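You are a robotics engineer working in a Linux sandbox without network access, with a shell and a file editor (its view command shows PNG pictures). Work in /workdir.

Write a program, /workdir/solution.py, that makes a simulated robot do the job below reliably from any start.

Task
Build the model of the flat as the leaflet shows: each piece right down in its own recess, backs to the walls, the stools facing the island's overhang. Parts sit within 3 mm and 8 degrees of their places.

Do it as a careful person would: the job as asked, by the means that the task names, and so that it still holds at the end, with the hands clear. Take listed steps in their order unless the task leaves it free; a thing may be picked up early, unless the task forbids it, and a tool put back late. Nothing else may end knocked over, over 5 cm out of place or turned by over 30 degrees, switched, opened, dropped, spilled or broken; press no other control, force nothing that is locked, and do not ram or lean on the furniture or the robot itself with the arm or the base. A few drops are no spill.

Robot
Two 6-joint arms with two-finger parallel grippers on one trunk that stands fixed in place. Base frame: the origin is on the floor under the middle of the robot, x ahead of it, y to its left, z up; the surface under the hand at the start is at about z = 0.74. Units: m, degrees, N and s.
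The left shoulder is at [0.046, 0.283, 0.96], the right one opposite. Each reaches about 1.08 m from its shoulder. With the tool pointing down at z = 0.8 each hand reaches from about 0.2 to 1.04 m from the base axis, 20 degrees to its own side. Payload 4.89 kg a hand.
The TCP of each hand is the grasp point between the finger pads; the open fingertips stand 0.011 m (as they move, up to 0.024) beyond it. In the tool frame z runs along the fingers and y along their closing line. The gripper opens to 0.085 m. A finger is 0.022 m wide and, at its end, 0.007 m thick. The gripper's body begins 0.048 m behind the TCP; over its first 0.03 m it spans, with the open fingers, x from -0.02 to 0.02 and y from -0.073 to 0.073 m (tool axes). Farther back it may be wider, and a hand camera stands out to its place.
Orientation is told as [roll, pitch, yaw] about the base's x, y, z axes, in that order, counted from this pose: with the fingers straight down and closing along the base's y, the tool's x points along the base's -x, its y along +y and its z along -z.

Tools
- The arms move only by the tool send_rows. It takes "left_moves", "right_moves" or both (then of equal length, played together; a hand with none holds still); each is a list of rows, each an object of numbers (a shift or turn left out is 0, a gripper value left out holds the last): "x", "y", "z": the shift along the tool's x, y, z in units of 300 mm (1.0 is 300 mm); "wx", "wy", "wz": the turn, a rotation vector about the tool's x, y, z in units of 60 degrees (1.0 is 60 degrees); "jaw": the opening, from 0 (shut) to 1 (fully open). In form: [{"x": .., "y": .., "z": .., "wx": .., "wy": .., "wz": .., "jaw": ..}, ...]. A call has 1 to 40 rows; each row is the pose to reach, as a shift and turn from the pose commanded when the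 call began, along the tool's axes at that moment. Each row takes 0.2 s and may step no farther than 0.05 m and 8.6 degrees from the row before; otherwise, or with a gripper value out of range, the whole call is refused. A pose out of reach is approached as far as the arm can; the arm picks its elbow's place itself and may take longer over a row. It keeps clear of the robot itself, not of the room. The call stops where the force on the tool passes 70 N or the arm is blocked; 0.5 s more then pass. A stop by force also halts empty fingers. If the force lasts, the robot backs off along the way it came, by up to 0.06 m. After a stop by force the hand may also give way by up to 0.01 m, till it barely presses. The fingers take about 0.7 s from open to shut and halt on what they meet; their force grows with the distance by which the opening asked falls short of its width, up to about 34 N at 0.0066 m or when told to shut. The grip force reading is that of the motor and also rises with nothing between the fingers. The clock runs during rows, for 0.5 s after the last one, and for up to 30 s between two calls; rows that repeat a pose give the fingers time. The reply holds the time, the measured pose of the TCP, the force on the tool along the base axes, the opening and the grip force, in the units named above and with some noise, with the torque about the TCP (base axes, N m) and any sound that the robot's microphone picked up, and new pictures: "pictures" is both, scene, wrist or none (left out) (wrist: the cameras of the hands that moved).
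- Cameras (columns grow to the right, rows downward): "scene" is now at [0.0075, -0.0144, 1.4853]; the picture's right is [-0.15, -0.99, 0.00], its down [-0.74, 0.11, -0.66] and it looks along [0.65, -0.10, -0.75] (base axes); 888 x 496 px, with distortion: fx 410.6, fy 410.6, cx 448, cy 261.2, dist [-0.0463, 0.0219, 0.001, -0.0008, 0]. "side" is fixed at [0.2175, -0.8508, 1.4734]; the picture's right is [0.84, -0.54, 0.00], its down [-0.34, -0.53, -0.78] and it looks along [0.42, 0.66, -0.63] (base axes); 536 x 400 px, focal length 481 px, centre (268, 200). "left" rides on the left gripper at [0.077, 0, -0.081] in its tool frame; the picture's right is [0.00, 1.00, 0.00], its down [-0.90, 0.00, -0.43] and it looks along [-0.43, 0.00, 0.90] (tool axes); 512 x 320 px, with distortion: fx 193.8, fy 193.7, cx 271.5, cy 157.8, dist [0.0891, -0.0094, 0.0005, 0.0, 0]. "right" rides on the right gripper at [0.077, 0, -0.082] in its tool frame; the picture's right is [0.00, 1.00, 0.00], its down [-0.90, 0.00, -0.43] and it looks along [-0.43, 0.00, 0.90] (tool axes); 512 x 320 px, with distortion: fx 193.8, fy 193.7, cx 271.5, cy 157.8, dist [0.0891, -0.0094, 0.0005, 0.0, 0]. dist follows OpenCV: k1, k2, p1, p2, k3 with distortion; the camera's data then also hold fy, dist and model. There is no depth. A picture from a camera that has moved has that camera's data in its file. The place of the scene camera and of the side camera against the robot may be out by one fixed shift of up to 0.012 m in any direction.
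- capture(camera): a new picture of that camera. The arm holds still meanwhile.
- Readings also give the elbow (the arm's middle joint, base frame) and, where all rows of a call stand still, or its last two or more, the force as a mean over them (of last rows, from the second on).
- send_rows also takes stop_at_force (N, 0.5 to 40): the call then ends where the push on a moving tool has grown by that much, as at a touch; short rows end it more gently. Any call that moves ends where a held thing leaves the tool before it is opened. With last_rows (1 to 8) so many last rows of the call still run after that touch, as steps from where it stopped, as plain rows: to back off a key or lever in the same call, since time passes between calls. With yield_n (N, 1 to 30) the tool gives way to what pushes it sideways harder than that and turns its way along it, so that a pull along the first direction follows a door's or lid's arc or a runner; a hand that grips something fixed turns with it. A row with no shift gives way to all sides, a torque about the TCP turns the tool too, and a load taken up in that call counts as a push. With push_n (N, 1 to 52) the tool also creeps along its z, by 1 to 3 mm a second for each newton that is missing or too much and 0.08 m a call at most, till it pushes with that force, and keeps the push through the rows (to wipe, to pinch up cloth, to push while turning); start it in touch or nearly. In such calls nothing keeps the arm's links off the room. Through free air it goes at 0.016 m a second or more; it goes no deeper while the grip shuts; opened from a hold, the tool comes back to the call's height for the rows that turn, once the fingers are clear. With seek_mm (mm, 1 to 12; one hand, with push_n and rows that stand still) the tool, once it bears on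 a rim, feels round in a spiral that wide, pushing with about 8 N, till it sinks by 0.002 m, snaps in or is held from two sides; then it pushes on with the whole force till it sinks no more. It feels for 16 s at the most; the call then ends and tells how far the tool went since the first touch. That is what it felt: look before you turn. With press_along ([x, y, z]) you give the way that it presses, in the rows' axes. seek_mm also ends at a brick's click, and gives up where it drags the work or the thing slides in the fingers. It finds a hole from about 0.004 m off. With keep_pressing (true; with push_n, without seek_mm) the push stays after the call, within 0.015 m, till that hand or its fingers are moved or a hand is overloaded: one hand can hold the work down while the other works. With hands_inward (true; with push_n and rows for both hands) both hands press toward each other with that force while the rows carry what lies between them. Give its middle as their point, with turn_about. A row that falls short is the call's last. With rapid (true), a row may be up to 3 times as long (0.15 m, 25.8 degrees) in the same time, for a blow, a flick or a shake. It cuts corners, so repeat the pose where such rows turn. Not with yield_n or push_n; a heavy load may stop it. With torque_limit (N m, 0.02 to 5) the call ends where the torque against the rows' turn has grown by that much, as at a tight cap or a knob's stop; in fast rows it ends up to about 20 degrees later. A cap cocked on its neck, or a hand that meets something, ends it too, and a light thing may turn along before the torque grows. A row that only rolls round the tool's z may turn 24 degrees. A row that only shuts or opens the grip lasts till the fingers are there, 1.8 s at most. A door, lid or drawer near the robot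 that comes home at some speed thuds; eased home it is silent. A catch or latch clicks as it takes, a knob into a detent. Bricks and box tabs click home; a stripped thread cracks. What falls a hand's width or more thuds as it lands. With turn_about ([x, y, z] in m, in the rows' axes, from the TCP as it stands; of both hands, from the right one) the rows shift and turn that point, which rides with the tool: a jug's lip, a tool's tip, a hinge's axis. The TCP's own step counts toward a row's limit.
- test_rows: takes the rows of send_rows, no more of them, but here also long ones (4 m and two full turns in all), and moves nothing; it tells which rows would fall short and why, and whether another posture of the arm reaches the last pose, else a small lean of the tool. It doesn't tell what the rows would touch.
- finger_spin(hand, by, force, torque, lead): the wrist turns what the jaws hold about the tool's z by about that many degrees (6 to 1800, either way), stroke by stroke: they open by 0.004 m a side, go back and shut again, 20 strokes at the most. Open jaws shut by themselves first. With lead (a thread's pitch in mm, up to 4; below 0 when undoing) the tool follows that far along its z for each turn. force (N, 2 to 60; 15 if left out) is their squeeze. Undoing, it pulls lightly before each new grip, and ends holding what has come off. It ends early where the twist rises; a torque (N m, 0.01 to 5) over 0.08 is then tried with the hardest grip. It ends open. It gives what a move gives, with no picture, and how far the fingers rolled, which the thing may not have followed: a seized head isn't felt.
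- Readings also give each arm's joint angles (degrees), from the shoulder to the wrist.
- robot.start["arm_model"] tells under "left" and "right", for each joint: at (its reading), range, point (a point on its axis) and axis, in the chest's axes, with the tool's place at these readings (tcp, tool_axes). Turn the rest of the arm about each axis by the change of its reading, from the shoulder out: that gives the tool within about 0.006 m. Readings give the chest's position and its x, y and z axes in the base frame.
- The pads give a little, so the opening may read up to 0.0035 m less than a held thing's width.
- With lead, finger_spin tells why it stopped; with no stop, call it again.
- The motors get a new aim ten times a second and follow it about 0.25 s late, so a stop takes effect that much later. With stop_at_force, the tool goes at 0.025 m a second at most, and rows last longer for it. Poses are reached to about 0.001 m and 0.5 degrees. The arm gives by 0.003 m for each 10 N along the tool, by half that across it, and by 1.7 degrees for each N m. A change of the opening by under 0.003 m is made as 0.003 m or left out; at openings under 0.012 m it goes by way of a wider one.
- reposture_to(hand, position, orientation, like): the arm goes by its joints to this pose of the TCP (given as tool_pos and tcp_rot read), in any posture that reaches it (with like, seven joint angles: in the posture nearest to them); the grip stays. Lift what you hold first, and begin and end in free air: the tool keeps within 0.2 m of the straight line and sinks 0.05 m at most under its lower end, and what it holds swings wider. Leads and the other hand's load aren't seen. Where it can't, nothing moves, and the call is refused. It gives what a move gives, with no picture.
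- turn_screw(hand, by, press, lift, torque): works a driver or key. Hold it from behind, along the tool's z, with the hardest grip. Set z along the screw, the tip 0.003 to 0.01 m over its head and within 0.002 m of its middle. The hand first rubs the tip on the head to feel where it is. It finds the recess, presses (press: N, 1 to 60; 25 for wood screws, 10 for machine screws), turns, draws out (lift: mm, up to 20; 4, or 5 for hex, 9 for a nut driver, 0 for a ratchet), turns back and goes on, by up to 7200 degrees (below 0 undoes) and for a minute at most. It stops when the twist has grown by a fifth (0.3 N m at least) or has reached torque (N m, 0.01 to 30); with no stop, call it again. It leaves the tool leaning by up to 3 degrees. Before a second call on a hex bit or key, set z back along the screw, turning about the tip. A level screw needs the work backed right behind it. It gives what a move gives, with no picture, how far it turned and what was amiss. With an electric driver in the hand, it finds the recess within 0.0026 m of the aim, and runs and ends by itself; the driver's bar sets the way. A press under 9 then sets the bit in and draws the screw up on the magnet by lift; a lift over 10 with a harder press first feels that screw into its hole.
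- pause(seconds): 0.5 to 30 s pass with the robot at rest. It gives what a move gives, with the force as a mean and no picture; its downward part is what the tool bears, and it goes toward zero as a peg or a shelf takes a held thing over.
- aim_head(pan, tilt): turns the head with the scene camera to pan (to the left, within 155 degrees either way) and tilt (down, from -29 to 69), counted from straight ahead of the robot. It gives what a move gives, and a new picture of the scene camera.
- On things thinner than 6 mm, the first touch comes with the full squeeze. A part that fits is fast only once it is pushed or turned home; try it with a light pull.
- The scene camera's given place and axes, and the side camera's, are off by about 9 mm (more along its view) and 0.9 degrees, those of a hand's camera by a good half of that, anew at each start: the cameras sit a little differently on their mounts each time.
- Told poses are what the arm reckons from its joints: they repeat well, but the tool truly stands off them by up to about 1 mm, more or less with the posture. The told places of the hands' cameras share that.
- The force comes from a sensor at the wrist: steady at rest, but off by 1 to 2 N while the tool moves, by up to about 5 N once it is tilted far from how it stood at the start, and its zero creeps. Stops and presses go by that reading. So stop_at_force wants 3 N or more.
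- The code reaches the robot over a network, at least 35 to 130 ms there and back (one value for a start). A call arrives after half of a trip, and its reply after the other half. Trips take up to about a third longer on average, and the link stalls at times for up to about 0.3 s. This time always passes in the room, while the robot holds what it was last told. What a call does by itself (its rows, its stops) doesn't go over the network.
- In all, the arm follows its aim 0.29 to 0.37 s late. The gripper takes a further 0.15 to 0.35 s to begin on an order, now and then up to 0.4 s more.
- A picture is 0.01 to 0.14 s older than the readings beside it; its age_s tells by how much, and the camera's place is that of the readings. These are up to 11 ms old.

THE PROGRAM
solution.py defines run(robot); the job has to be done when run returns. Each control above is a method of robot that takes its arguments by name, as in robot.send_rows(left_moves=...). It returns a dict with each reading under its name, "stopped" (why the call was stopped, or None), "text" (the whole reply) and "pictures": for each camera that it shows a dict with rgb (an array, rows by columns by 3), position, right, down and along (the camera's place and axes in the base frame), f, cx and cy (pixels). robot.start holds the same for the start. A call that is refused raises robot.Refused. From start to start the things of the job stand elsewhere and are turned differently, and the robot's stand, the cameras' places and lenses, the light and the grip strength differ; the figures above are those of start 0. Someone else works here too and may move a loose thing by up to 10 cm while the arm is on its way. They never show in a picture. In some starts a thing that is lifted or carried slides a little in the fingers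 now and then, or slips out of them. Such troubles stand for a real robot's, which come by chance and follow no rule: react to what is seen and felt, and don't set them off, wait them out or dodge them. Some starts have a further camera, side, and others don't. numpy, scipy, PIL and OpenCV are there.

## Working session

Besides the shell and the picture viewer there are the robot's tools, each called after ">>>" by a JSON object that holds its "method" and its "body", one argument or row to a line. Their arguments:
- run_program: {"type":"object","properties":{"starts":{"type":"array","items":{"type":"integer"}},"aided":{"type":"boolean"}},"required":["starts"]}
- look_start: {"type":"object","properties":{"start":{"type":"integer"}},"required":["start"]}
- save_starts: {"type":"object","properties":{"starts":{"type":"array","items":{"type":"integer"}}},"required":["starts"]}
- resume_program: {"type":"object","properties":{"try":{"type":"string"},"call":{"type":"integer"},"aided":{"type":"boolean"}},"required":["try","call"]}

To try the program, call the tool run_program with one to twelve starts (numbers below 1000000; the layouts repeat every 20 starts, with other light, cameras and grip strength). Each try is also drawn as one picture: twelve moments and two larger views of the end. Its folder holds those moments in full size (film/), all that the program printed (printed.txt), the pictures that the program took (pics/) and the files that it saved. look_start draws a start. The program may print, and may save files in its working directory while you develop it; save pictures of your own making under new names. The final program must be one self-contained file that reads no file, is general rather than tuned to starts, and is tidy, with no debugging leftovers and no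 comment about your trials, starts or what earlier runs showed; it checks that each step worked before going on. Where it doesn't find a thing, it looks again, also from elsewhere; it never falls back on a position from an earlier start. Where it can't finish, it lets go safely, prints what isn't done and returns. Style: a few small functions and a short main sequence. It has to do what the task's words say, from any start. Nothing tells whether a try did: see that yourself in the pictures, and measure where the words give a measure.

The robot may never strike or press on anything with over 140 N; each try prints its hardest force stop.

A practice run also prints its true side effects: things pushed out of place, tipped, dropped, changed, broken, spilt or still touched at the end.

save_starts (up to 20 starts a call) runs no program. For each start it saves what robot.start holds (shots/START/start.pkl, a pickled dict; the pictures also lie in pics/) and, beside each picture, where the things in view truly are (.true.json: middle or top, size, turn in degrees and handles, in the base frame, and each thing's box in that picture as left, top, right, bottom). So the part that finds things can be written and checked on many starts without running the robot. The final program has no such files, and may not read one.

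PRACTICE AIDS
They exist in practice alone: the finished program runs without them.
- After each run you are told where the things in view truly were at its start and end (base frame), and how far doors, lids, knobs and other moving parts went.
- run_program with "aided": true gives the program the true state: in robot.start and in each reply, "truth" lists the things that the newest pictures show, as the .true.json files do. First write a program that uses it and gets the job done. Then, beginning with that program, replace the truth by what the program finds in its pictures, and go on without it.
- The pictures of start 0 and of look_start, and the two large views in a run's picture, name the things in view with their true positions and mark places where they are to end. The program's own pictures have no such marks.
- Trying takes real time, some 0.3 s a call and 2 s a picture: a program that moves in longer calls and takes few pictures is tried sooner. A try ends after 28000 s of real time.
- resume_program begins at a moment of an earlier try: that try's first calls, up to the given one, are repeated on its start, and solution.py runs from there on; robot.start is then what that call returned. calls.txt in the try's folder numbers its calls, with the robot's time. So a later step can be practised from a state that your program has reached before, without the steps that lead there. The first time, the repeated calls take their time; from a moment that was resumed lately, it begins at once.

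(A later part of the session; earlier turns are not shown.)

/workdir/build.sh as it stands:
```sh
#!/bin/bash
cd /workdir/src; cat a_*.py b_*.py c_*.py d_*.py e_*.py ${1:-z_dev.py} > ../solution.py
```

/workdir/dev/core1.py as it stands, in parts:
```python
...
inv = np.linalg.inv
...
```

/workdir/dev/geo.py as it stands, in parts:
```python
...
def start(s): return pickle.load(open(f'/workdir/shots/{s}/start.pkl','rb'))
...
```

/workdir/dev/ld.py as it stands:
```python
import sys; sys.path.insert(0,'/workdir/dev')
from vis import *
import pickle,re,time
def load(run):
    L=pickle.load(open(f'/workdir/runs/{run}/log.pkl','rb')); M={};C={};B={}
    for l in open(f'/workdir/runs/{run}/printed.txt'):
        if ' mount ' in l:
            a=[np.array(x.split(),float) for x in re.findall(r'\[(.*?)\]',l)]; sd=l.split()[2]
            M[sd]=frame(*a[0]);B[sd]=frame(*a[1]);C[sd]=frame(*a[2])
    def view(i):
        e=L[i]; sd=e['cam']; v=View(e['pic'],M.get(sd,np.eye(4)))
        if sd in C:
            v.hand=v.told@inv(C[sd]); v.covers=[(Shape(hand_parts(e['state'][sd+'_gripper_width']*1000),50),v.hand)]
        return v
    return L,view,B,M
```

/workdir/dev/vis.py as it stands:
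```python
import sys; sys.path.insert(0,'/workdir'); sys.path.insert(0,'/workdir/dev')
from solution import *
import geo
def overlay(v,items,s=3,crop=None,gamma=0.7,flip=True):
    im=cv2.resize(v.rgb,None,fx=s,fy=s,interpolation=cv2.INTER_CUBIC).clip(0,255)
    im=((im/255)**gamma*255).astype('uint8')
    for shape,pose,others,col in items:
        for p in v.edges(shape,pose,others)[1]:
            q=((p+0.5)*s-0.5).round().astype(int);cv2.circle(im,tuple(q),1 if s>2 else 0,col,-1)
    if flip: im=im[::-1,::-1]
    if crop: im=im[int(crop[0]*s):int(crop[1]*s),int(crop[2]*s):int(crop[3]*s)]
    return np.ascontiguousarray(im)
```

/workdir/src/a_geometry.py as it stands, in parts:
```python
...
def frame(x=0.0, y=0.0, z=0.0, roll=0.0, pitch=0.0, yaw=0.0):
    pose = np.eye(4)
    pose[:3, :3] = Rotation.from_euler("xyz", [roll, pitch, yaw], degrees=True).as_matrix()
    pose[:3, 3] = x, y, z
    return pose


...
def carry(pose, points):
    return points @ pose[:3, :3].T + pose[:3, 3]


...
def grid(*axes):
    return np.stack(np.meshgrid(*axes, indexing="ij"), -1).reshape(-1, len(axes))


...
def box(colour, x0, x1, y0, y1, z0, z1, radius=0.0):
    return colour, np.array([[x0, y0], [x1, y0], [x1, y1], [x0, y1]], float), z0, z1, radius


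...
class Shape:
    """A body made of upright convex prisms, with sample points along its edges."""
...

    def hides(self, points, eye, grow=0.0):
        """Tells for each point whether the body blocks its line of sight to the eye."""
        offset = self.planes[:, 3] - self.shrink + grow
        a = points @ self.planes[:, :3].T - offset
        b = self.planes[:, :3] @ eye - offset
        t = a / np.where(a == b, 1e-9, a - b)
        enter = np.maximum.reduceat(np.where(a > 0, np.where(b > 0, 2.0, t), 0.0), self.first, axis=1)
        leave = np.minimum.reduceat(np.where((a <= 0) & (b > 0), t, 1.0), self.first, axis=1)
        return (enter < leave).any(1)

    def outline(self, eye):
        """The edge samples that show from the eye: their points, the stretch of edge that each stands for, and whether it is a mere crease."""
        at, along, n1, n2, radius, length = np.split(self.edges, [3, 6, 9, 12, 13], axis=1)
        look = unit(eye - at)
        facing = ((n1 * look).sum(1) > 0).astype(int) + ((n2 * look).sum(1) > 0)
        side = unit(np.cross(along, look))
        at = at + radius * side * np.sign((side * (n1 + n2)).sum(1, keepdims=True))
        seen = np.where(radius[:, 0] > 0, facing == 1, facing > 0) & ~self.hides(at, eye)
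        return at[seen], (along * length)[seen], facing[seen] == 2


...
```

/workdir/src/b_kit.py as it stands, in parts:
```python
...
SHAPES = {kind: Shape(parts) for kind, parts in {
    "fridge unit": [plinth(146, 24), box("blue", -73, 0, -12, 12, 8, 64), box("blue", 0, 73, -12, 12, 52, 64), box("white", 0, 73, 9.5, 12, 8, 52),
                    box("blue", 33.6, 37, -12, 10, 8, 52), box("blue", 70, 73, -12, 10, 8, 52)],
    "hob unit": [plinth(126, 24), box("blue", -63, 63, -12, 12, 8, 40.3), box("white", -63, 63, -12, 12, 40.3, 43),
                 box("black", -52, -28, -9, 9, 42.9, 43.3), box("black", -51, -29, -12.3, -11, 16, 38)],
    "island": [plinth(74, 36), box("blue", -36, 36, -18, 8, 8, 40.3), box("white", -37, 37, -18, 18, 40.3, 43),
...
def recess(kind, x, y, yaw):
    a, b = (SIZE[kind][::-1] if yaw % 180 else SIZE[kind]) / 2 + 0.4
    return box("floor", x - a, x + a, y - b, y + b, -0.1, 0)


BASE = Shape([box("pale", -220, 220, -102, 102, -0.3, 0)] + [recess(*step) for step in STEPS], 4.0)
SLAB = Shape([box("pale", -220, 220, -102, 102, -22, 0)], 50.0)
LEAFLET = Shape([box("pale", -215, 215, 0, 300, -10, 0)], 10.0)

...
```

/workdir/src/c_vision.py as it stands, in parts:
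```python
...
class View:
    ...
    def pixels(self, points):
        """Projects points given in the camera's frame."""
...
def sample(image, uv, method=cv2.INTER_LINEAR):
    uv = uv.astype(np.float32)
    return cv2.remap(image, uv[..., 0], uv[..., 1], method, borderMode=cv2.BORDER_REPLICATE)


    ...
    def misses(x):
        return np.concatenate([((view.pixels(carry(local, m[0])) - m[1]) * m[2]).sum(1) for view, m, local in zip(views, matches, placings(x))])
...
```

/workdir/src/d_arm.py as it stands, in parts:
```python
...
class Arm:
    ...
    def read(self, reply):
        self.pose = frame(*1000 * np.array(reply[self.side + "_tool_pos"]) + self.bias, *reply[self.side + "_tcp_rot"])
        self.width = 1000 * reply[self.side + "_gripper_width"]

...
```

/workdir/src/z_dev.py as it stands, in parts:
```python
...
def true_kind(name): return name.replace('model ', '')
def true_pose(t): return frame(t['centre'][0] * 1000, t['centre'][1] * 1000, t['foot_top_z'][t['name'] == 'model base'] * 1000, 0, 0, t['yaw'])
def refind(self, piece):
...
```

View /workdir/view/a.png

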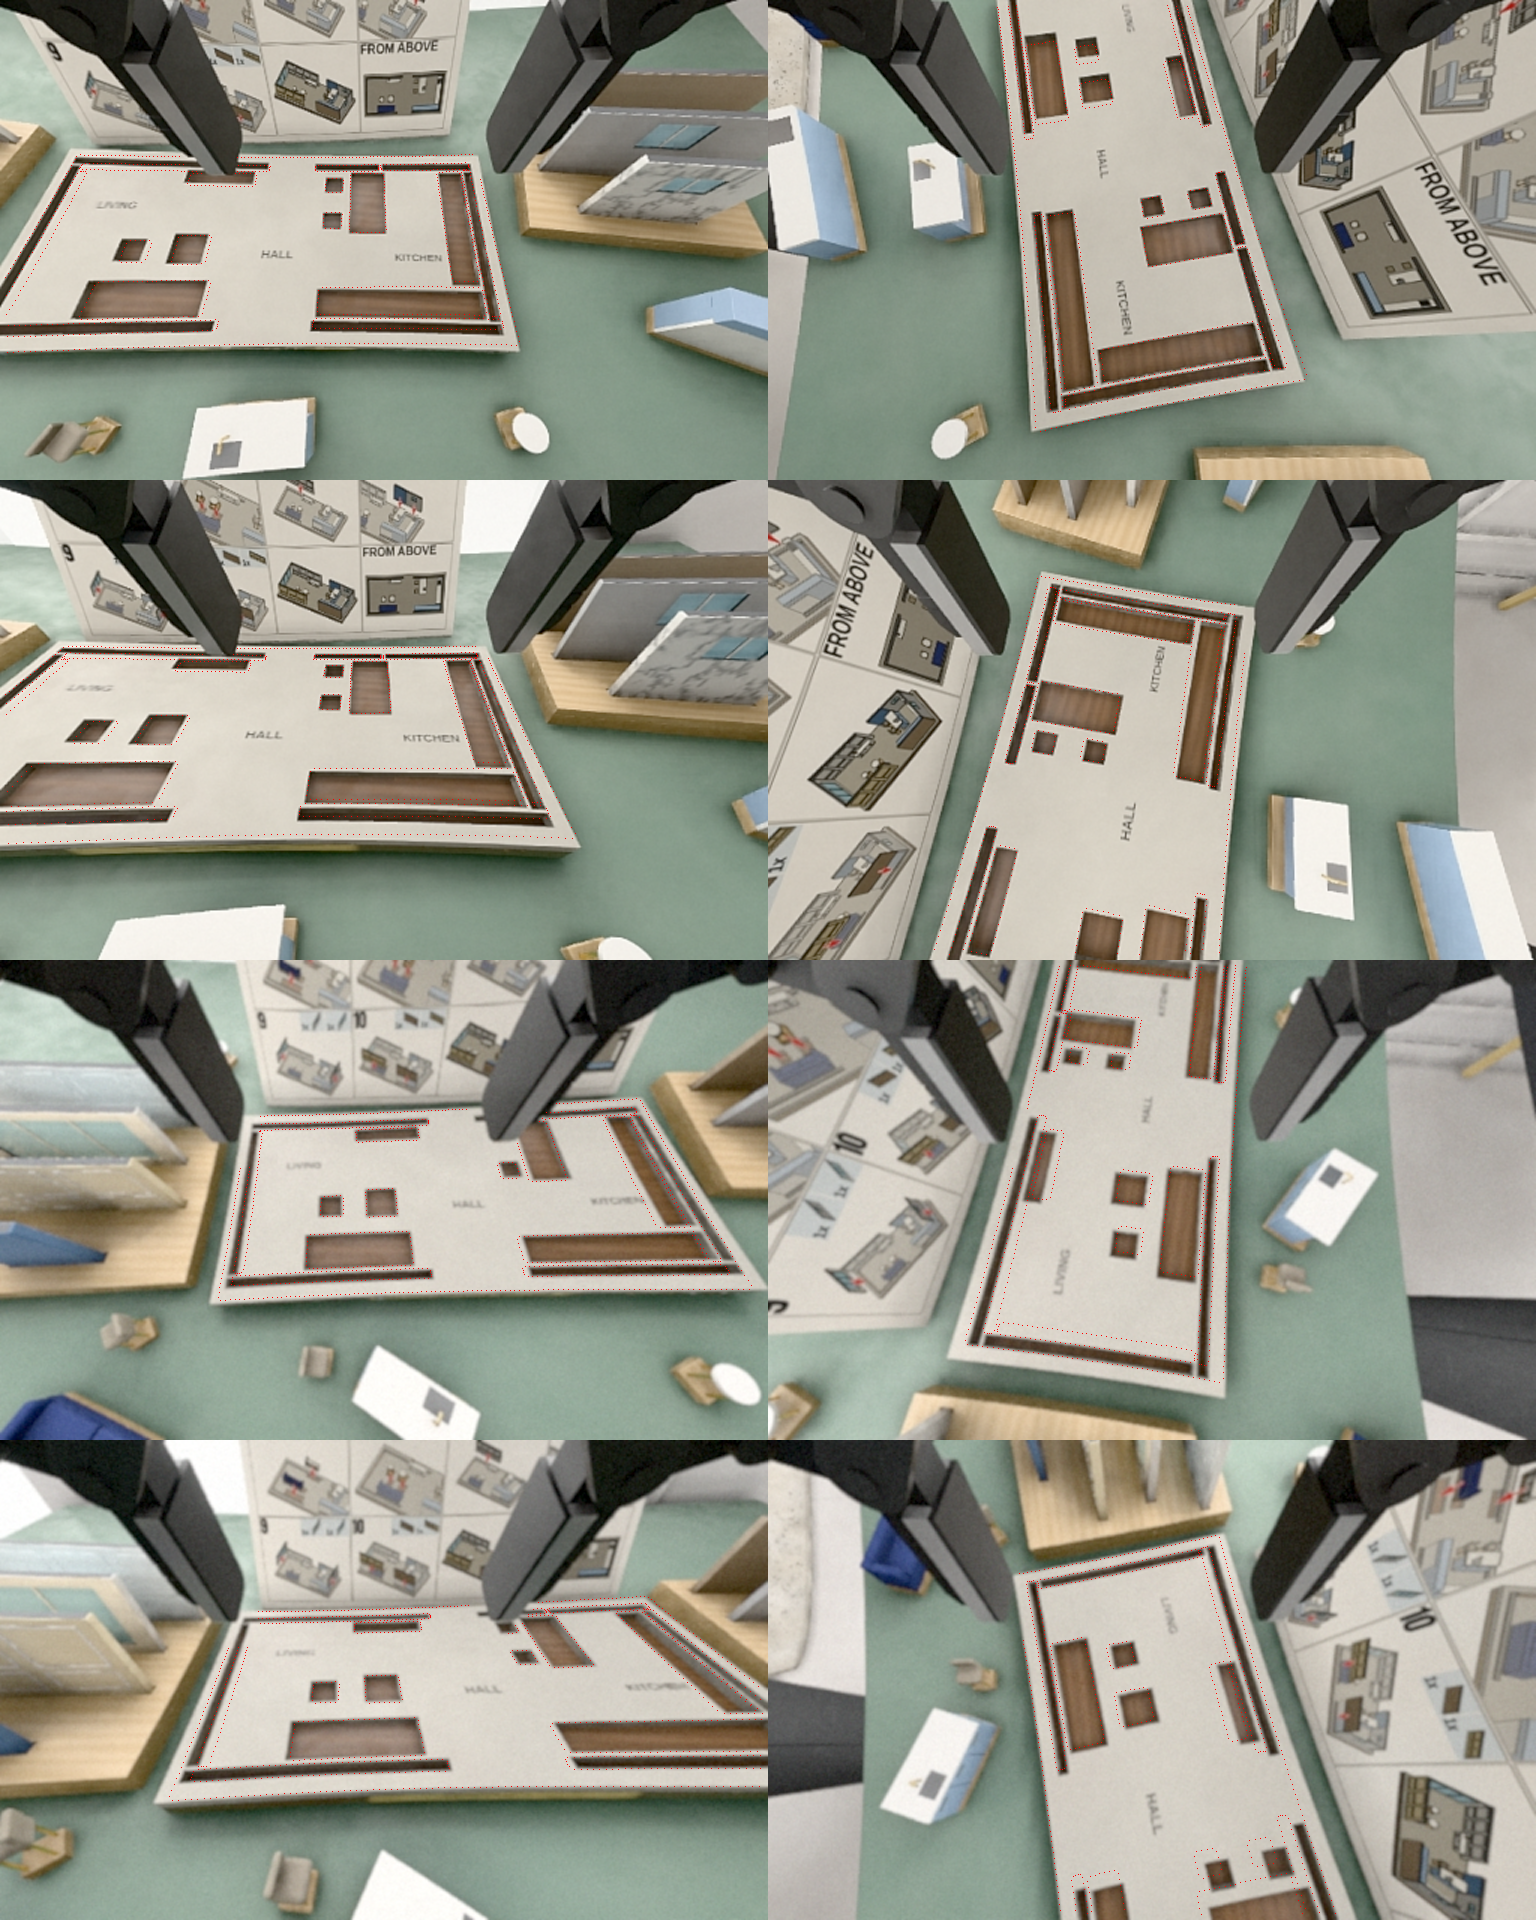

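View /workdir/view/b.png

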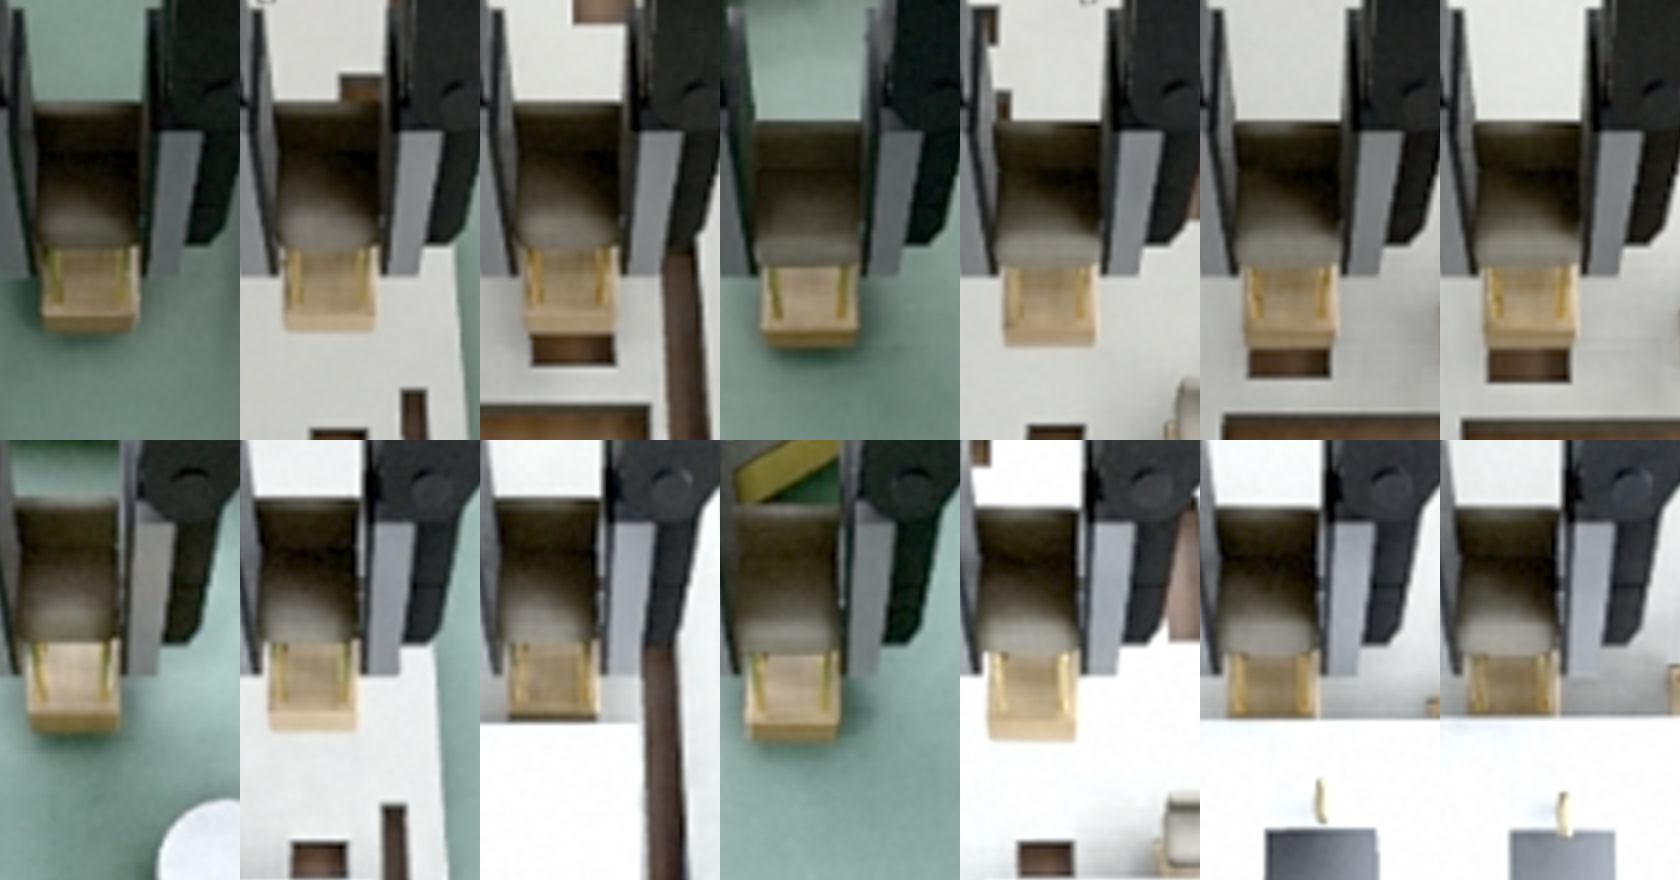

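```bash
cd /workdir; python - <<'E'
p='src/a_geometry.py'; s=open(p).read()
i=s.index("    def hides("); j=s.index("    def outline(")
s=s[:i]+'''    def entries(self, starts, ends, grow=0.0):
        """For each line from start to end and each part, the share of the line after which it enters the part; 2 where it misses."""
        normals, offsets = self.planes[:, :3].T.astype(np.float32), (self.planes[:, 3] - self.shrink + grow).astype(np.float32)
        a, b = (np.float32(points).reshape(-1, 3) @ normals - offsets for points in (starts, ends))
        t = a / np.where(a == b, 1e-9, a - b)
        enter = np.maximum.reduceat(np.where(a > 0, np.where(b > 0, 2, t), 0), self.first, axis=1)
        leave = np.minimum.reduceat(np.where((a <= 0) & (b > 0), t, 1), self.first, axis=1)
        return np.where(enter < leave, enter, 2)

    def hides(self, points, eye, grow=0.0):
        return (self.entries(points, eye, grow) < 2).any(1)

'''+s[j:]
open(p,'w').write(s)
p='src/b_kit.py'; s=open(p).read()
s=s.replace('''LEAFLET =''','''RACKS = [(Shape([box("wood", -105, 105, -100, 100, 0, 22)], 6.0), {"blue wall": -75, "cream wall": -25, "balcony wall": 25, "panelled wall": 75}),
         (Shape([box("wood", -95, 95, -75, 75, 0, 22)], 6.0), {"marble wall": -50, "window wall": 0, "brown wall": 50})]
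LEAFLET =''')
s=s.replace('''SLAB = Shape([box("pale", -220, 220, -102, 102, -22, 0)], 50.0)''','''SLAB = Shape([box("floor", -220, 220, -102, 102, -22, -8), box("pale", -220, 220, -102, 102, -8, -0.2)], 50.0)''')
s=s.replace('box("floor", x - a, x + a, y - b, y + b, -0.1, 0)','box("floor", x - a, x + a, y - b, y + b, -0.4, 0)').replace('-102, 102, -0.3, 0)] + [recess','-102, 102, -0.45, -0.05)] + [recess')
open(p,'w').write(s)
E
./build.sh; cat > dev/cs.py <<'E'
from ld import *
def tk(n): return n.replace('model ','').replace(' model','')
def tpose(t): return frame(t['centre'][0]*1000,t['centre'][1]*1000,t['foot_top_z'][t['name']=='model base']*1000,0,0,t['yaw'])
def flat(v):
    h,w=v.rgb.shape[:2]; u,vv=np.meshgrid(np.arange(w),np.arange(h))
    rays=np.dstack([(np.dstack([u,vv])-v.centre)/v.focal,np.ones((h,w))])
    uv=v.pixels(rays); ok=((uv>=0)&(uv<=[w-1,h-1])).all(2)
    return rays,sample(v.rgb,uv),ok
def render(v,rays,bodies):
    h,w=rays.shape[:2]; depth=np.full((h,w),2000.); name=np.full((h,w),'',object)
    for k,shape,pose in bodies:
        loc=inv(v.pose)@pose; c=carry(loc,grid(*zip(shape.low,shape.high)))
        if (c[:,2]<5).all(): continue
        uv=c[:,:2]/np.maximum(c[:,2:],5)*v.focal+v.centre
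        (u0,v0),(u1,v1)=np.clip([uv.min(0),uv.max(0)+2],0,[w,h]).astype(int)
        if u1<=u0 or v1<=v0: continue
        back=inv(loc); e=shape.entries(back[:3,3],carry(back,rays[v0:v1,u0:u1].reshape(-1,3)*2000),0.15)
        d=(e.min(1)*2000).reshape(v1-v0,-1); n=np.array([k+':'+p[0] for p in shape.parts],object)[e.argmin(1)].reshape(d.shape)
        m=d<depth[v0:v1,u0:u1]; depth[v0:v1,u0:u1][m]=d[m]; name[v0:v1,u0:u1][m]=n[m]
    return depth,name
def truth_bodies(T):
    B=[];W={}
    for t in T:
        k=tk(t['name'])
        if t.get('tilt',0)>1: continue
        if k=='base': B+=[('base',BASE,tpose(t)),('slab',SLAB,tpose(t))]
        elif k in SHAPES: B.append((k,SHAPES[k],tpose(t))); W[k]=tpose(t)
    return B,W
E
dev/go <<'E'
from cs import *
import collections
S=collections.defaultdict(list)
for st in (1,2,4,5,6,8):
    L,view,Bs,M=load(f'014_start{st}')
    B0,W0=truth_bodies(L[0]['truth']+pickle.load(open(f'shots/{st}/start.pkl','rb')).get('truth',[]))
    for i in [1,2,3,4,5,6,7,8,9,10,15,16,21,22,27,28]+list(range(39,len(L),3)):
        if i>=len(L): continue
        e=L[i]
        if e['cam']=='scene' or e['state'][e['cam']+'_grip_force']>5: continue
        v=view(i); rays,rgb,ok=flat(v); B,W=truth_bodies(e['truth'])
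        if not any(b[0]=='base' for b in B): B+=[b for b in B0 if b[0] in('base','slab')]
        B+=[('rack',RACKS[0][0],W0['cream wall']@frame(0,25,-12)),('rack',RACKS[1][0],W0['window wall']@frame(0,0,-12)),('hand',*v.covers[0])]
        if i<80: B.append(('brown wall',SHAPES['brown wall'],W0['window wall']@frame(y=50)))
        d,n=render(v,rays,B)
        lg=np.log(rgb+8); g=(lg[...,1]-lg[...,0]>0.12)&(lg[...,1]-lg[...,2]>0.03)&(lg[...,1]>3.7)&ok
        if g.mean()<0.05: continue
        ref=np.median(lg[g],0); x=lg-ref
        n[g&(n=='')]='table:green'
        S['ref'].append(np.r_[ref[0]-ref[1],ref[2]-ref[1],ref.mean()][None])
        for k in set(n.ravel())-{''}:
            m=cv2.erode(((n==k)&ok).astype('uint8'),np.ones((4,4)))>0
            if m.sum()>5:
                q=x[m][np.random.randint(m.sum(),size=60)]; S[k].append(np.c_[q[:,0]-q[:,1],q[:,2]-q[:,1],q.mean(1)])
S={k:np.vstack(v) for k,v in S.items()}; pickle.dump(S,open('dev/colours.pkl','wb'))
for k in sorted(S,key=lambda k:k.split(':')[::-1]):
    print(f'{k:22s}',len(S[k]),*np.percentile(S[k],[10,50,90],axis=0).T)
E
```

```text
hand:black             8100 [0.01 0.16 0.23] [-0.04  0.08  0.16] [-2.2  -1.3   0.12]
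hob unit:black         2760 [-0.27  0.2   0.25] [-0.01  0.14  0.22] [-1.78 -1.03  0.09]
blue wall:blue         1980 [-0.34 -0.19  0.01] [0.32 0.4  0.44] [-0.85 -0.62 -0.19]
fridge unit:blue       3660 [-0.08  0.03  0.08] [0.19 0.28 0.32] [-0.43  0.28  0.56]
hob unit:blue          3420 [-0.13  0.    0.1 ] [0.17 0.28 0.33] [-0.39  0.05  0.36]
island:blue            3660 [-0.08  0.    0.08] [0.22 0.27 0.32] [-0.44  0.08  0.34]
cream wall:cream       2760 [0.23 0.27 0.32] [-0.21 -0.11 -0.03] [-0.53 -0.05  0.34]
base:floor             7080 [0.25 0.38 0.55] [-0.34 -0.11  0.02] [-1.55 -0.74 -0.14]
slab:floor             4380 [0.16 0.31 0.51] [-0.92 -0.67 -0.31] [-1.74 -1.26 -0.52]
table:green            8100 [-0.03 -0.    0.03] [-0.03 -0.    0.02] [-0.29  0.    0.14]
balcony wall:grey      840 [0.14 0.17 0.19] [0.12 0.14 0.16] [-0.34 -0.02  0.19]
blue wall:grey         960 [0.14 0.16 0.18] [0.12 0.15 0.18] [-0.31 -0.1   0.1 ]
brown wall:grey        300 [0.16 0.18 0.25] [0.07 0.15 0.17] [-0.15 -0.06  0.14]
cream wall:grey        1380 [0.15 0.17 0.19] [0.1  0.14 0.16] [-0.29 -0.04  0.19]
marble wall:grey       720 [0.15 0.18 0.21] [0.12 0.15 0.17] [-0.22 -0.1   0.27]
panelled wall:grey     480 [0.13 0.16 0.18] [0.11 0.15 0.16] [-0.39 -0.12  0.47]
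window wall:grey       660 [0.16 0.18 0.2 ] [0.13 0.15 0.17] [-0.24 -0.11  0.03]
sofa:navy              2220 [-0.49 -0.15 -0.06] [0.7  0.79 0.98] [-1.71 -0.85 -0.5 ]
base:pale              7320 [0.2  0.21 0.23] [0.05 0.06 0.07] [0.17 0.5  0.61]
slab:pale              2760 [0.17 0.2  0.23] [-0.06 -0.01  0.04] [-0.63 -0.42 -0.08]
ref                    135 [-0.24 -0.19 -0.16] [-0.14 -0.11 -0.07] [4.68 4.81 5.01]
island:steel           3300 [0.15 0.18 0.21] [0.06 0.14 0.16] [-0.29 -0.04  0.6 ]
brown wall:tan         2220 [0.29 0.35 0.43] [-0.4  -0.15 -0.05] [-1.04 -0.49  0.02]
stool:taupe            4080 [0.23 0.25 0.28] [-0.06 -0.01  0.01] [-0.44  0.06  0.27]
balcony wall:white     2040 [0.01 0.18 0.26] [-0.04  0.05  0.12] [-0.33  0.09  0.45]
fridge unit:white      2460 [0.17 0.19 0.2 ] [0.06 0.08 0.1 ] [-0.11  0.16  0.43]
hob unit:white         3360 [0.18 0.2  0.24] [0.06 0.1  0.12] [0.56 0.72 0.82]
island:white           3900 [0.18 0.2  0.24] [0.06 0.1  0.12] [0.57 0.7  0.79]
large table:white      2100 [0.17 0.19 0.2 ] [0.09 0.1  0.12] [0.54 0.66 0.78]
marble wall:white      2220 [0.17 0.2  0.24] [0.03 0.07 0.11] [-0.15  0.15  0.48]
panelled wall:white    2340 [0.13 0.2  0.25] [0.01 0.07 0.11] [-0.23  0.16  0.47]
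small table:white      3960 [0.17 0.19 0.22] [0.06 0.1  0.12] [0.57 0.68 0.77]
tv unit:white          960 [0.17 0.19 0.23] [0.04 0.09 0.11] [-0.2   0.3   0.61]
window wall:white      2880 [0.11 0.22 0.27] [0.   0.08 0.12] [-0.73 -0.14  0.3 ]
fridge unit:wood       480 [0.29 0.36 0.41] [-0.43 -0.27 -0.2 ] [-0.64 -0.24 -0.05]
hob unit:wood          1020 [0.23 0.36 0.41] [-0.67 -0.3   0.02] [-0.9  -0.43  0.04]
island:wood            3000 [0.28 0.35 0.39] [-0.32 -0.16 -0.07] [-0.64  0.02  0.22]
large table:wood       2160 [0.3  0.34 0.37] [-0.32 -0.18 -0.1 ] [-0.37 -0.01  0.24]
rack:wood              7320 [0.31 0.36 0.41] [-0.46 -0.19 -0.11] [-0.7  -0.    0.42]
small table:wood       3540 [0.32 0.35 0.38] [-0.33 -0.2  -0.15] [-0.22  0.01  0.19]
sofa:wood              1260 [0.3  0.35 0.4 ] [-0.55 -0.23 -0.1 ] [-0.93 -0.46 -0.01]
stool:wood             3780 [0.31 0.36 0.38] [-0.34 -0.2  -0.14] [-0.23  0.02  0.21]
tv unit:wood           480 [0.32 0.38 0.55] [-0.52 -0.22 -0.11] [-0.46 -0.23  0.04]
```

```bash
cd /workdir; ls; ls src dev runs shots | head -120; wc -l src/*; cat build.sh
```

```text
build.sh
dev
pics
runs
shots
solution.py
src
start0
view
dev:
ba.py
ba0.pkl
cal.py
cal7.pkl
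colours.pkl
core0.py
core1.py
cs.py
dims.py
elev.py
exp1.py
explore_lib.py
geo.py
go
ld.py
lg.py
show.py
tr.py
vis.py

runs:
002_start13
003_start0
004_start0
005_start0
006_start13
007_start17
008_start3
009_start0
010_start0
011_start0
012_start0
013_start0
013_start5
014_start1
014_start2
014_start4
014_start5
014_start6
014_start7
014_start8
014_start9

shots:
0
1
10
11
12
13
14
15
16
17
18
19
2
3
4
5
6
7
8
9

src:
a_geometry.py
b_kit.py
c_vision.py
d_arm.py
e_job.py
z_dev.py
  119 src/a_geometry.py
   89 src/b_kit.py
  163 src/c_vision.py
   98 src/d_arm.py
  191 src/e_job.py
   61 src/z_dev.py
  721 total
#!/bin/bash
cd /workdir/src; cat a_*.py b_*.py c_*.py d_*.py e_*.py ${1:-z_dev.py} > ../solution.py
```

```bash
cd /workdir; cat src/a_geometry.py src/b_kit.py
```

```text
"""Builds the model flat. Lengths are in mm, angles in degrees, poses are 4x4 matrices in the robot's base frame."""
from dataclasses import dataclass
from itertools import product

import cv2
import numpy as np
from numpy.linalg import inv, norm
from scipy.spatial.transform import Rotation


class Trouble(Exception):
    """A step did not work out."""


# ---------------------------------------------------------------- geometry

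def frame(x=0.0, y=0.0, z=0.0, roll=0.0, pitch=0.0, yaw=0.0):
    pose = np.eye(4)
    pose[:3, :3] = Rotation.from_euler("xyz", [roll, pitch, yaw], degrees=True).as_matrix()
    pose[:3, 3] = x, y, z
    return pose


def coords(pose):
    return np.r_[pose[:3, 3], Rotation.from_matrix(pose[:3, :3]).as_euler("xyz", degrees=True)]


def carry(pose, points):
    return points @ pose[:3, :3].T + pose[:3, 3]


def unit(v):
    return v / np.maximum(norm(v, axis=-1, keepdims=True), 1e-9)


def wrap(angle):
    return (angle + 180) % 360 - 180


def grid(*axes):
    return np.stack(np.meshgrid(*axes, indexing="ij"), -1).reshape(-1, len(axes))


def spaced(length, step):
    n = max(1, round(length / step))
    return (np.arange(n) + 0.5) / n


def box(colour, x0, x1, y0, y1, z0, z1, radius=0.0):
    return colour, np.array([[x0, y0], [x1, y0], [x1, y1], [x0, y1]], float), z0, z1, radius


def disc(colour, radius, z0, z1):
    a = np.arange(24) * np.pi / 12
    return colour, radius * np.c_[np.cos(a), np.sin(a)], z0, z1, 0.0


class Shape:
    """A body made of upright convex prisms, with sample points along its edges."""

    def __init__(self, parts, step=2.0):
        self.parts = parts
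        planes, self.first, edges = [], [], []
        up = np.array([0.0, 0, 1])
        for colour, outline, z0, z1, radius in parts:
            ring = np.c_[outline, np.zeros(len(outline))]
            out = np.cross(unit(np.roll(ring, -1, 0) - ring), up)
            self.first.append(len(planes))
            planes += [np.r_[n, n @ p] for n, p in zip(out, ring)] + [np.r_[up, z1], np.r_[-up, -z0]]
            for a, b, n, before in zip(ring, np.roll(ring, -1, 0), out, np.roll(out, 1, 0)):
                lines = [(a + z1 * up, b + z1 * up, n, up), (a + z0 * up, b + z0 * up, n, -up), (a + z0 * up, a + z1 * up, n, before)]
                trim = radius + 0.75 if len(ring) == 4 else 0
                for p, q, n1, n2 in lines[:1 if z1 - z0 < 0.5 else 3 if len(ring) == 4 else 2]:
                    length, along = norm(q - p) - 2 * trim, unit(q - p)
                    if length > 0.5:
                        t = trim + length * spaced(length, step if length > 10 else step / 2)[:, None]
                        edges.append(np.c_[p + t * along - radius * (n1 + n2), np.tile(np.r_[along, n1, n2, radius, length / len(t)], (len(t), 1))])
        self.planes, self.edges = np.array(planes), np.vstack(edges)
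        self.shrink = np.repeat([0.15 + 0.3 * p[4] for p in parts], np.diff(self.first + [len(planes)]))
        self.bounds = np.array([[np.r_[p[1].min(0), p[2]], np.r_[p[1].max(0), p[3]]] for p in parts])
        self.low, self.high = self.bounds[:, 0].min(0), self.bounds[:, 1].max(0)

    def entries(self, starts, ends, grow=0.0):
        """For each line from start to end and each part, the share of the line after which it enters the part; 2 where it misses."""
        normals, offsets = self.planes[:, :3].T.astype(np.float32), (self.planes[:, 3] - self.shrink + grow).astype(np.float32)
        a, b = (np.float32(points).reshape(-1, 3) @ normals - offsets for points in (starts, ends))
        t = a / np.where(a == b, 1e-9, a - b)
        enter = np.maximum.reduceat(np.where(a > 0, np.where(b > 0, 2, t), 0), self.first, axis=1)
        leave = np.minimum.reduceat(np.where((a <= 0) & (b > 0), t, 1), self.first, axis=1)
        return np.where(enter < leave, enter, 2)

    def hides(self, points, eye, grow=0.0):
        return (self.entries(points, eye, grow) < 2).any(1)

    def outline(self, eye):
        """The edge samples that show from the eye: their points, the stretch of edge that each stands for, and whether it is a mere crease."""
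        at, along, n1, n2, radius, length = np.split(self.edges, [3, 6, 9, 12, 13], axis=1)
        look = unit(eye - at)
        facing = ((n1 * look).sum(1) > 0).astype(int) + ((n2 * look).sum(1) > 0)
        side = unit(np.cross(along, look))
        at = at + radius * side * np.sign((side * (n1 + n2)).sum(1, keepdims=True))
        seen = np.where(radius[:, 0] > 0, facing == 1, facing > 0) & ~self.hides(at, eye)
        return at[seen], (along * length)[seen], facing[seen] == 2


def cloud(bounds, step):
    """Points that fill the given boxes."""
    return np.vstack([grid(*(np.linspace(a, b, 2 + int((b - a) / step)) for a, b in zip(low, high))) for low, high in bounds])


def clearance(points, bodies):
    """The least distance from the points to the bounding boxes of (shape, pose) bodies; negative inside."""
    least = 99.0
    for shape, pose in bodies:
        local = carry(inv(pose), points)
        least = min(least, np.maximum(shape.low - local, local - shape.high).max(1).min())
    return least


# ---------------------------------------------------------------- the kit and its leaflet

def plinth(length, width):
    return box("wood", -length / 2, length / 2, -width / 2, width / 2, 0, 8)


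def legs(half, top):
    return [box("wood", x - 1, x + 1, y - 1, y + 1, 8, top, 0.99) for x in (-half, half) for y in (-half, half)]


def wall(colour, length):
    return [box(colour, -length / 2, length / 2, -4, 4, 0, 80), box("grey", 1 - length / 2, length / 2 - 1, -3, 3, 79.8, 80.1)]


# A piece's origin is under its middle, x runs along it and its front faces -y.
SHAPES = {kind: Shape(parts) for kind, parts in {
    "fridge unit": [plinth(146, 24), box("blue", -73, 0, -12, 12, 8, 64), box("blue", 0, 73, -12, 12, 52, 64), box("white", 0, 73, 9.5, 12, 8, 52),
                    box("blue", 33.6, 37, -12, 10, 8, 52), box("blue", 70, 73, -12, 10, 8, 52)],
    "hob unit": [plinth(126, 24), box("blue", -63, 63, -12, 12, 8, 40.3), box("white", -63, 63, -12, 12, 40.3, 43),
                 box("black", -52, -28, -9, 9, 42.9, 43.3), box("black", -51, -29, -12.3, -11, 16, 38)],
    "island": [plinth(74, 36), box("blue", -36, 36, -18, 8, 8, 40.3), box("white", -37, 37, -18, 18, 40.3, 43),
               box("steel", -21.7, -3.9, -15.3, -2.2, 42.9, 43.3), box("wood", -13, -11, 0, 2, 43, 57, 0.99)],
    "stool": [plinth(18, 18), box("taupe", -8.8, 8.8, -8.8, 8.8, 28, 35, 2), box("taupe", -8.8, 8.8, 5, 9, 34, 44, 1.5), *legs(6, 28)],
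    "sofa": [plinth(98, 32), box("navy", -49, 49, -16, 16, 8, 21, 1.5), box("navy", -49, 49, 7, 16, 21, 36, 3), box("navy", -49, -41, -16, 7, 21, 35, 3),
             box("navy", 41, 49, -16, 7, 21, 35, 3), box("navy", -40, 40, -14.5, 7, 21, 25.5, 2)],
    "tv unit": [plinth(70, 16), box("white", -35, 35, -8, 8, 8, 27), box("wood", -28, -22, 0, 6, 27, 43, 2.9)],
    "small table": [plinth(22, 22), disc("white", 11, 26, 29), *legs(6, 26)],
    "large table": [plinth(30, 30), disc("white", 15, 22, 25), *legs(8.7, 22)],
    "panelled wall": wall("white", 198), "marble wall": wall("white", 96), "blue wall": wall("blue", 70), "window wall": wall("white", 158),
    "balcony wall": wall("white", 158), "brown wall": wall("tan", 160), "cream wall": wall("cream", 178),
}.items()}
for kind, shape in SHAPES.items():
    if kind.endswith("wall"):
        shape.edges = shape.edges[shape.edges[:, 2] != 80]  # the rim round the cap is too thin to measure by
SIZE = {kind: shape.bounds[0, 1, :2] * 2 for kind, shape in SHAPES.items()}

# The leaflet's steps in order: each piece with the middle of its recess on the base and its turn there.
STEPS = [("fridge unit", 126, -66, 180), ("hob unit", 187, 15, -90), ("island", 98, 41, 90), ("stool", 62, 62, 90), ("stool", 62, 18, 90),
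         ("sofa", -96, -62, 180), ("tv unit", -60, 70, 0), ("small table", -122, -16, 0), ("large table", -72, -14, 0),
         ("panelled wall", -111, 86, 0), ("marble wall", 162, 86, 0), ("blue wall", 75, 86, 0), ("window wall", 206, 0, -90),
         ("balcony wall", -206, 0, 90), ("brown wall", 130, -86, 180), ("cream wall", -121, -86, 180)]

# Ways to take a piece from above: the turn of the hand against the piece and the height of the fingertips over its foot.
GRIPS = {"fridge unit": [(0, 40)], "hob unit": [(0, 20)], "island": [(0, 20), (90, 24)], "stool": [(90, 20)], "sofa": [(0, 12)],
         "tv unit": [(0, 12), (90, 12)], "small table": [(0, 13)], "large table": [(0, 12)], "brown wall": [(0, 65.5)]}
TABLE_Z, RECESS_DEPTH = 740.0, 8.0


def is_wall(kind):
    return kind.endswith("wall")


def like_turns(kind):
    """The turns about the upright after which a piece is the same again."""
    return (0, 180) if is_wall(kind) else (0, 90, 180, 270) if kind.endswith("table") else (0,)


def recess(kind, x, y, yaw):
    a, b = (SIZE[kind][::-1] if yaw % 180 else SIZE[kind]) / 2 + 0.4
    return box("floor", x - a, x + a, y - b, y + b, -0.4, 0)


BASE = Shape([box("pale", -220, 220, -102, 102, -0.45, -0.05)] + [recess(*step) for step in STEPS], 4.0)
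SLAB = Shape([box("floor", -220, 220, -102, 102, -22, -8), box("pale", -220, 220, -102, 102, -8, -0.2)], 50.0)
RACKS = [(Shape([box("wood", -105, 105, -100, 100, 0, 22)], 6.0), {"blue wall": -75, "cream wall": -25, "balcony wall": 25, "panelled wall": 75}),
         (Shape([box("wood", -95, 95, -75, 75, 0, 22)], 6.0), {"marble wall": -50, "window wall": 0, "brown wall": 50})]
LEAFLET = Shape([box("pale", -215, 215, 0, 300, -10, 0)], 10.0)


def tip_depth(width):
    """How far the fingertips stand beyond the grasp point."""
    return np.sqrt(57.15 ** 2 - (width / 2 - 5.3) ** 2) - 32.4


def hand_parts(width):
    """The fingers and palm in the hand's frame: z points to the wrist, y along the closing line, the camera is at -x."""
    gap, tip = width / 2, -tip_depth(width)
    parts = [box("black", -20, 20, -45, 45, 57, 80)]
    for y0, y1, x, z0, z1 in ((gap, gap + 7, 11, 0, 38), (gap + 6, gap + 13, 7, 2, 36), (gap + 2, gap + 20, 19, 37, 62), (gap / 2 + 6, gap / 2 + 52, 19, 60, 95)):
        parts += [box("black", -x, x, y0, y1, tip + z0, tip + z1), box("black", -x, x, -y1, -y0, tip + z0, tip + z1)]
    return parts


def hand_cloud(width):
    fingers = [(np.r_[p[1].min(0), p[2]], np.r_[p[1].max(0), p[3]]) for p in hand_parts(width)]
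    camera_and_wrist = [((-112, -45, 64), (-40, 45, 130)), ((-45, -45, 64), (55, 45, 260))]
    return np.vstack([cloud(fingers, 11), cloud(camera_and_wrist, 24)])
```

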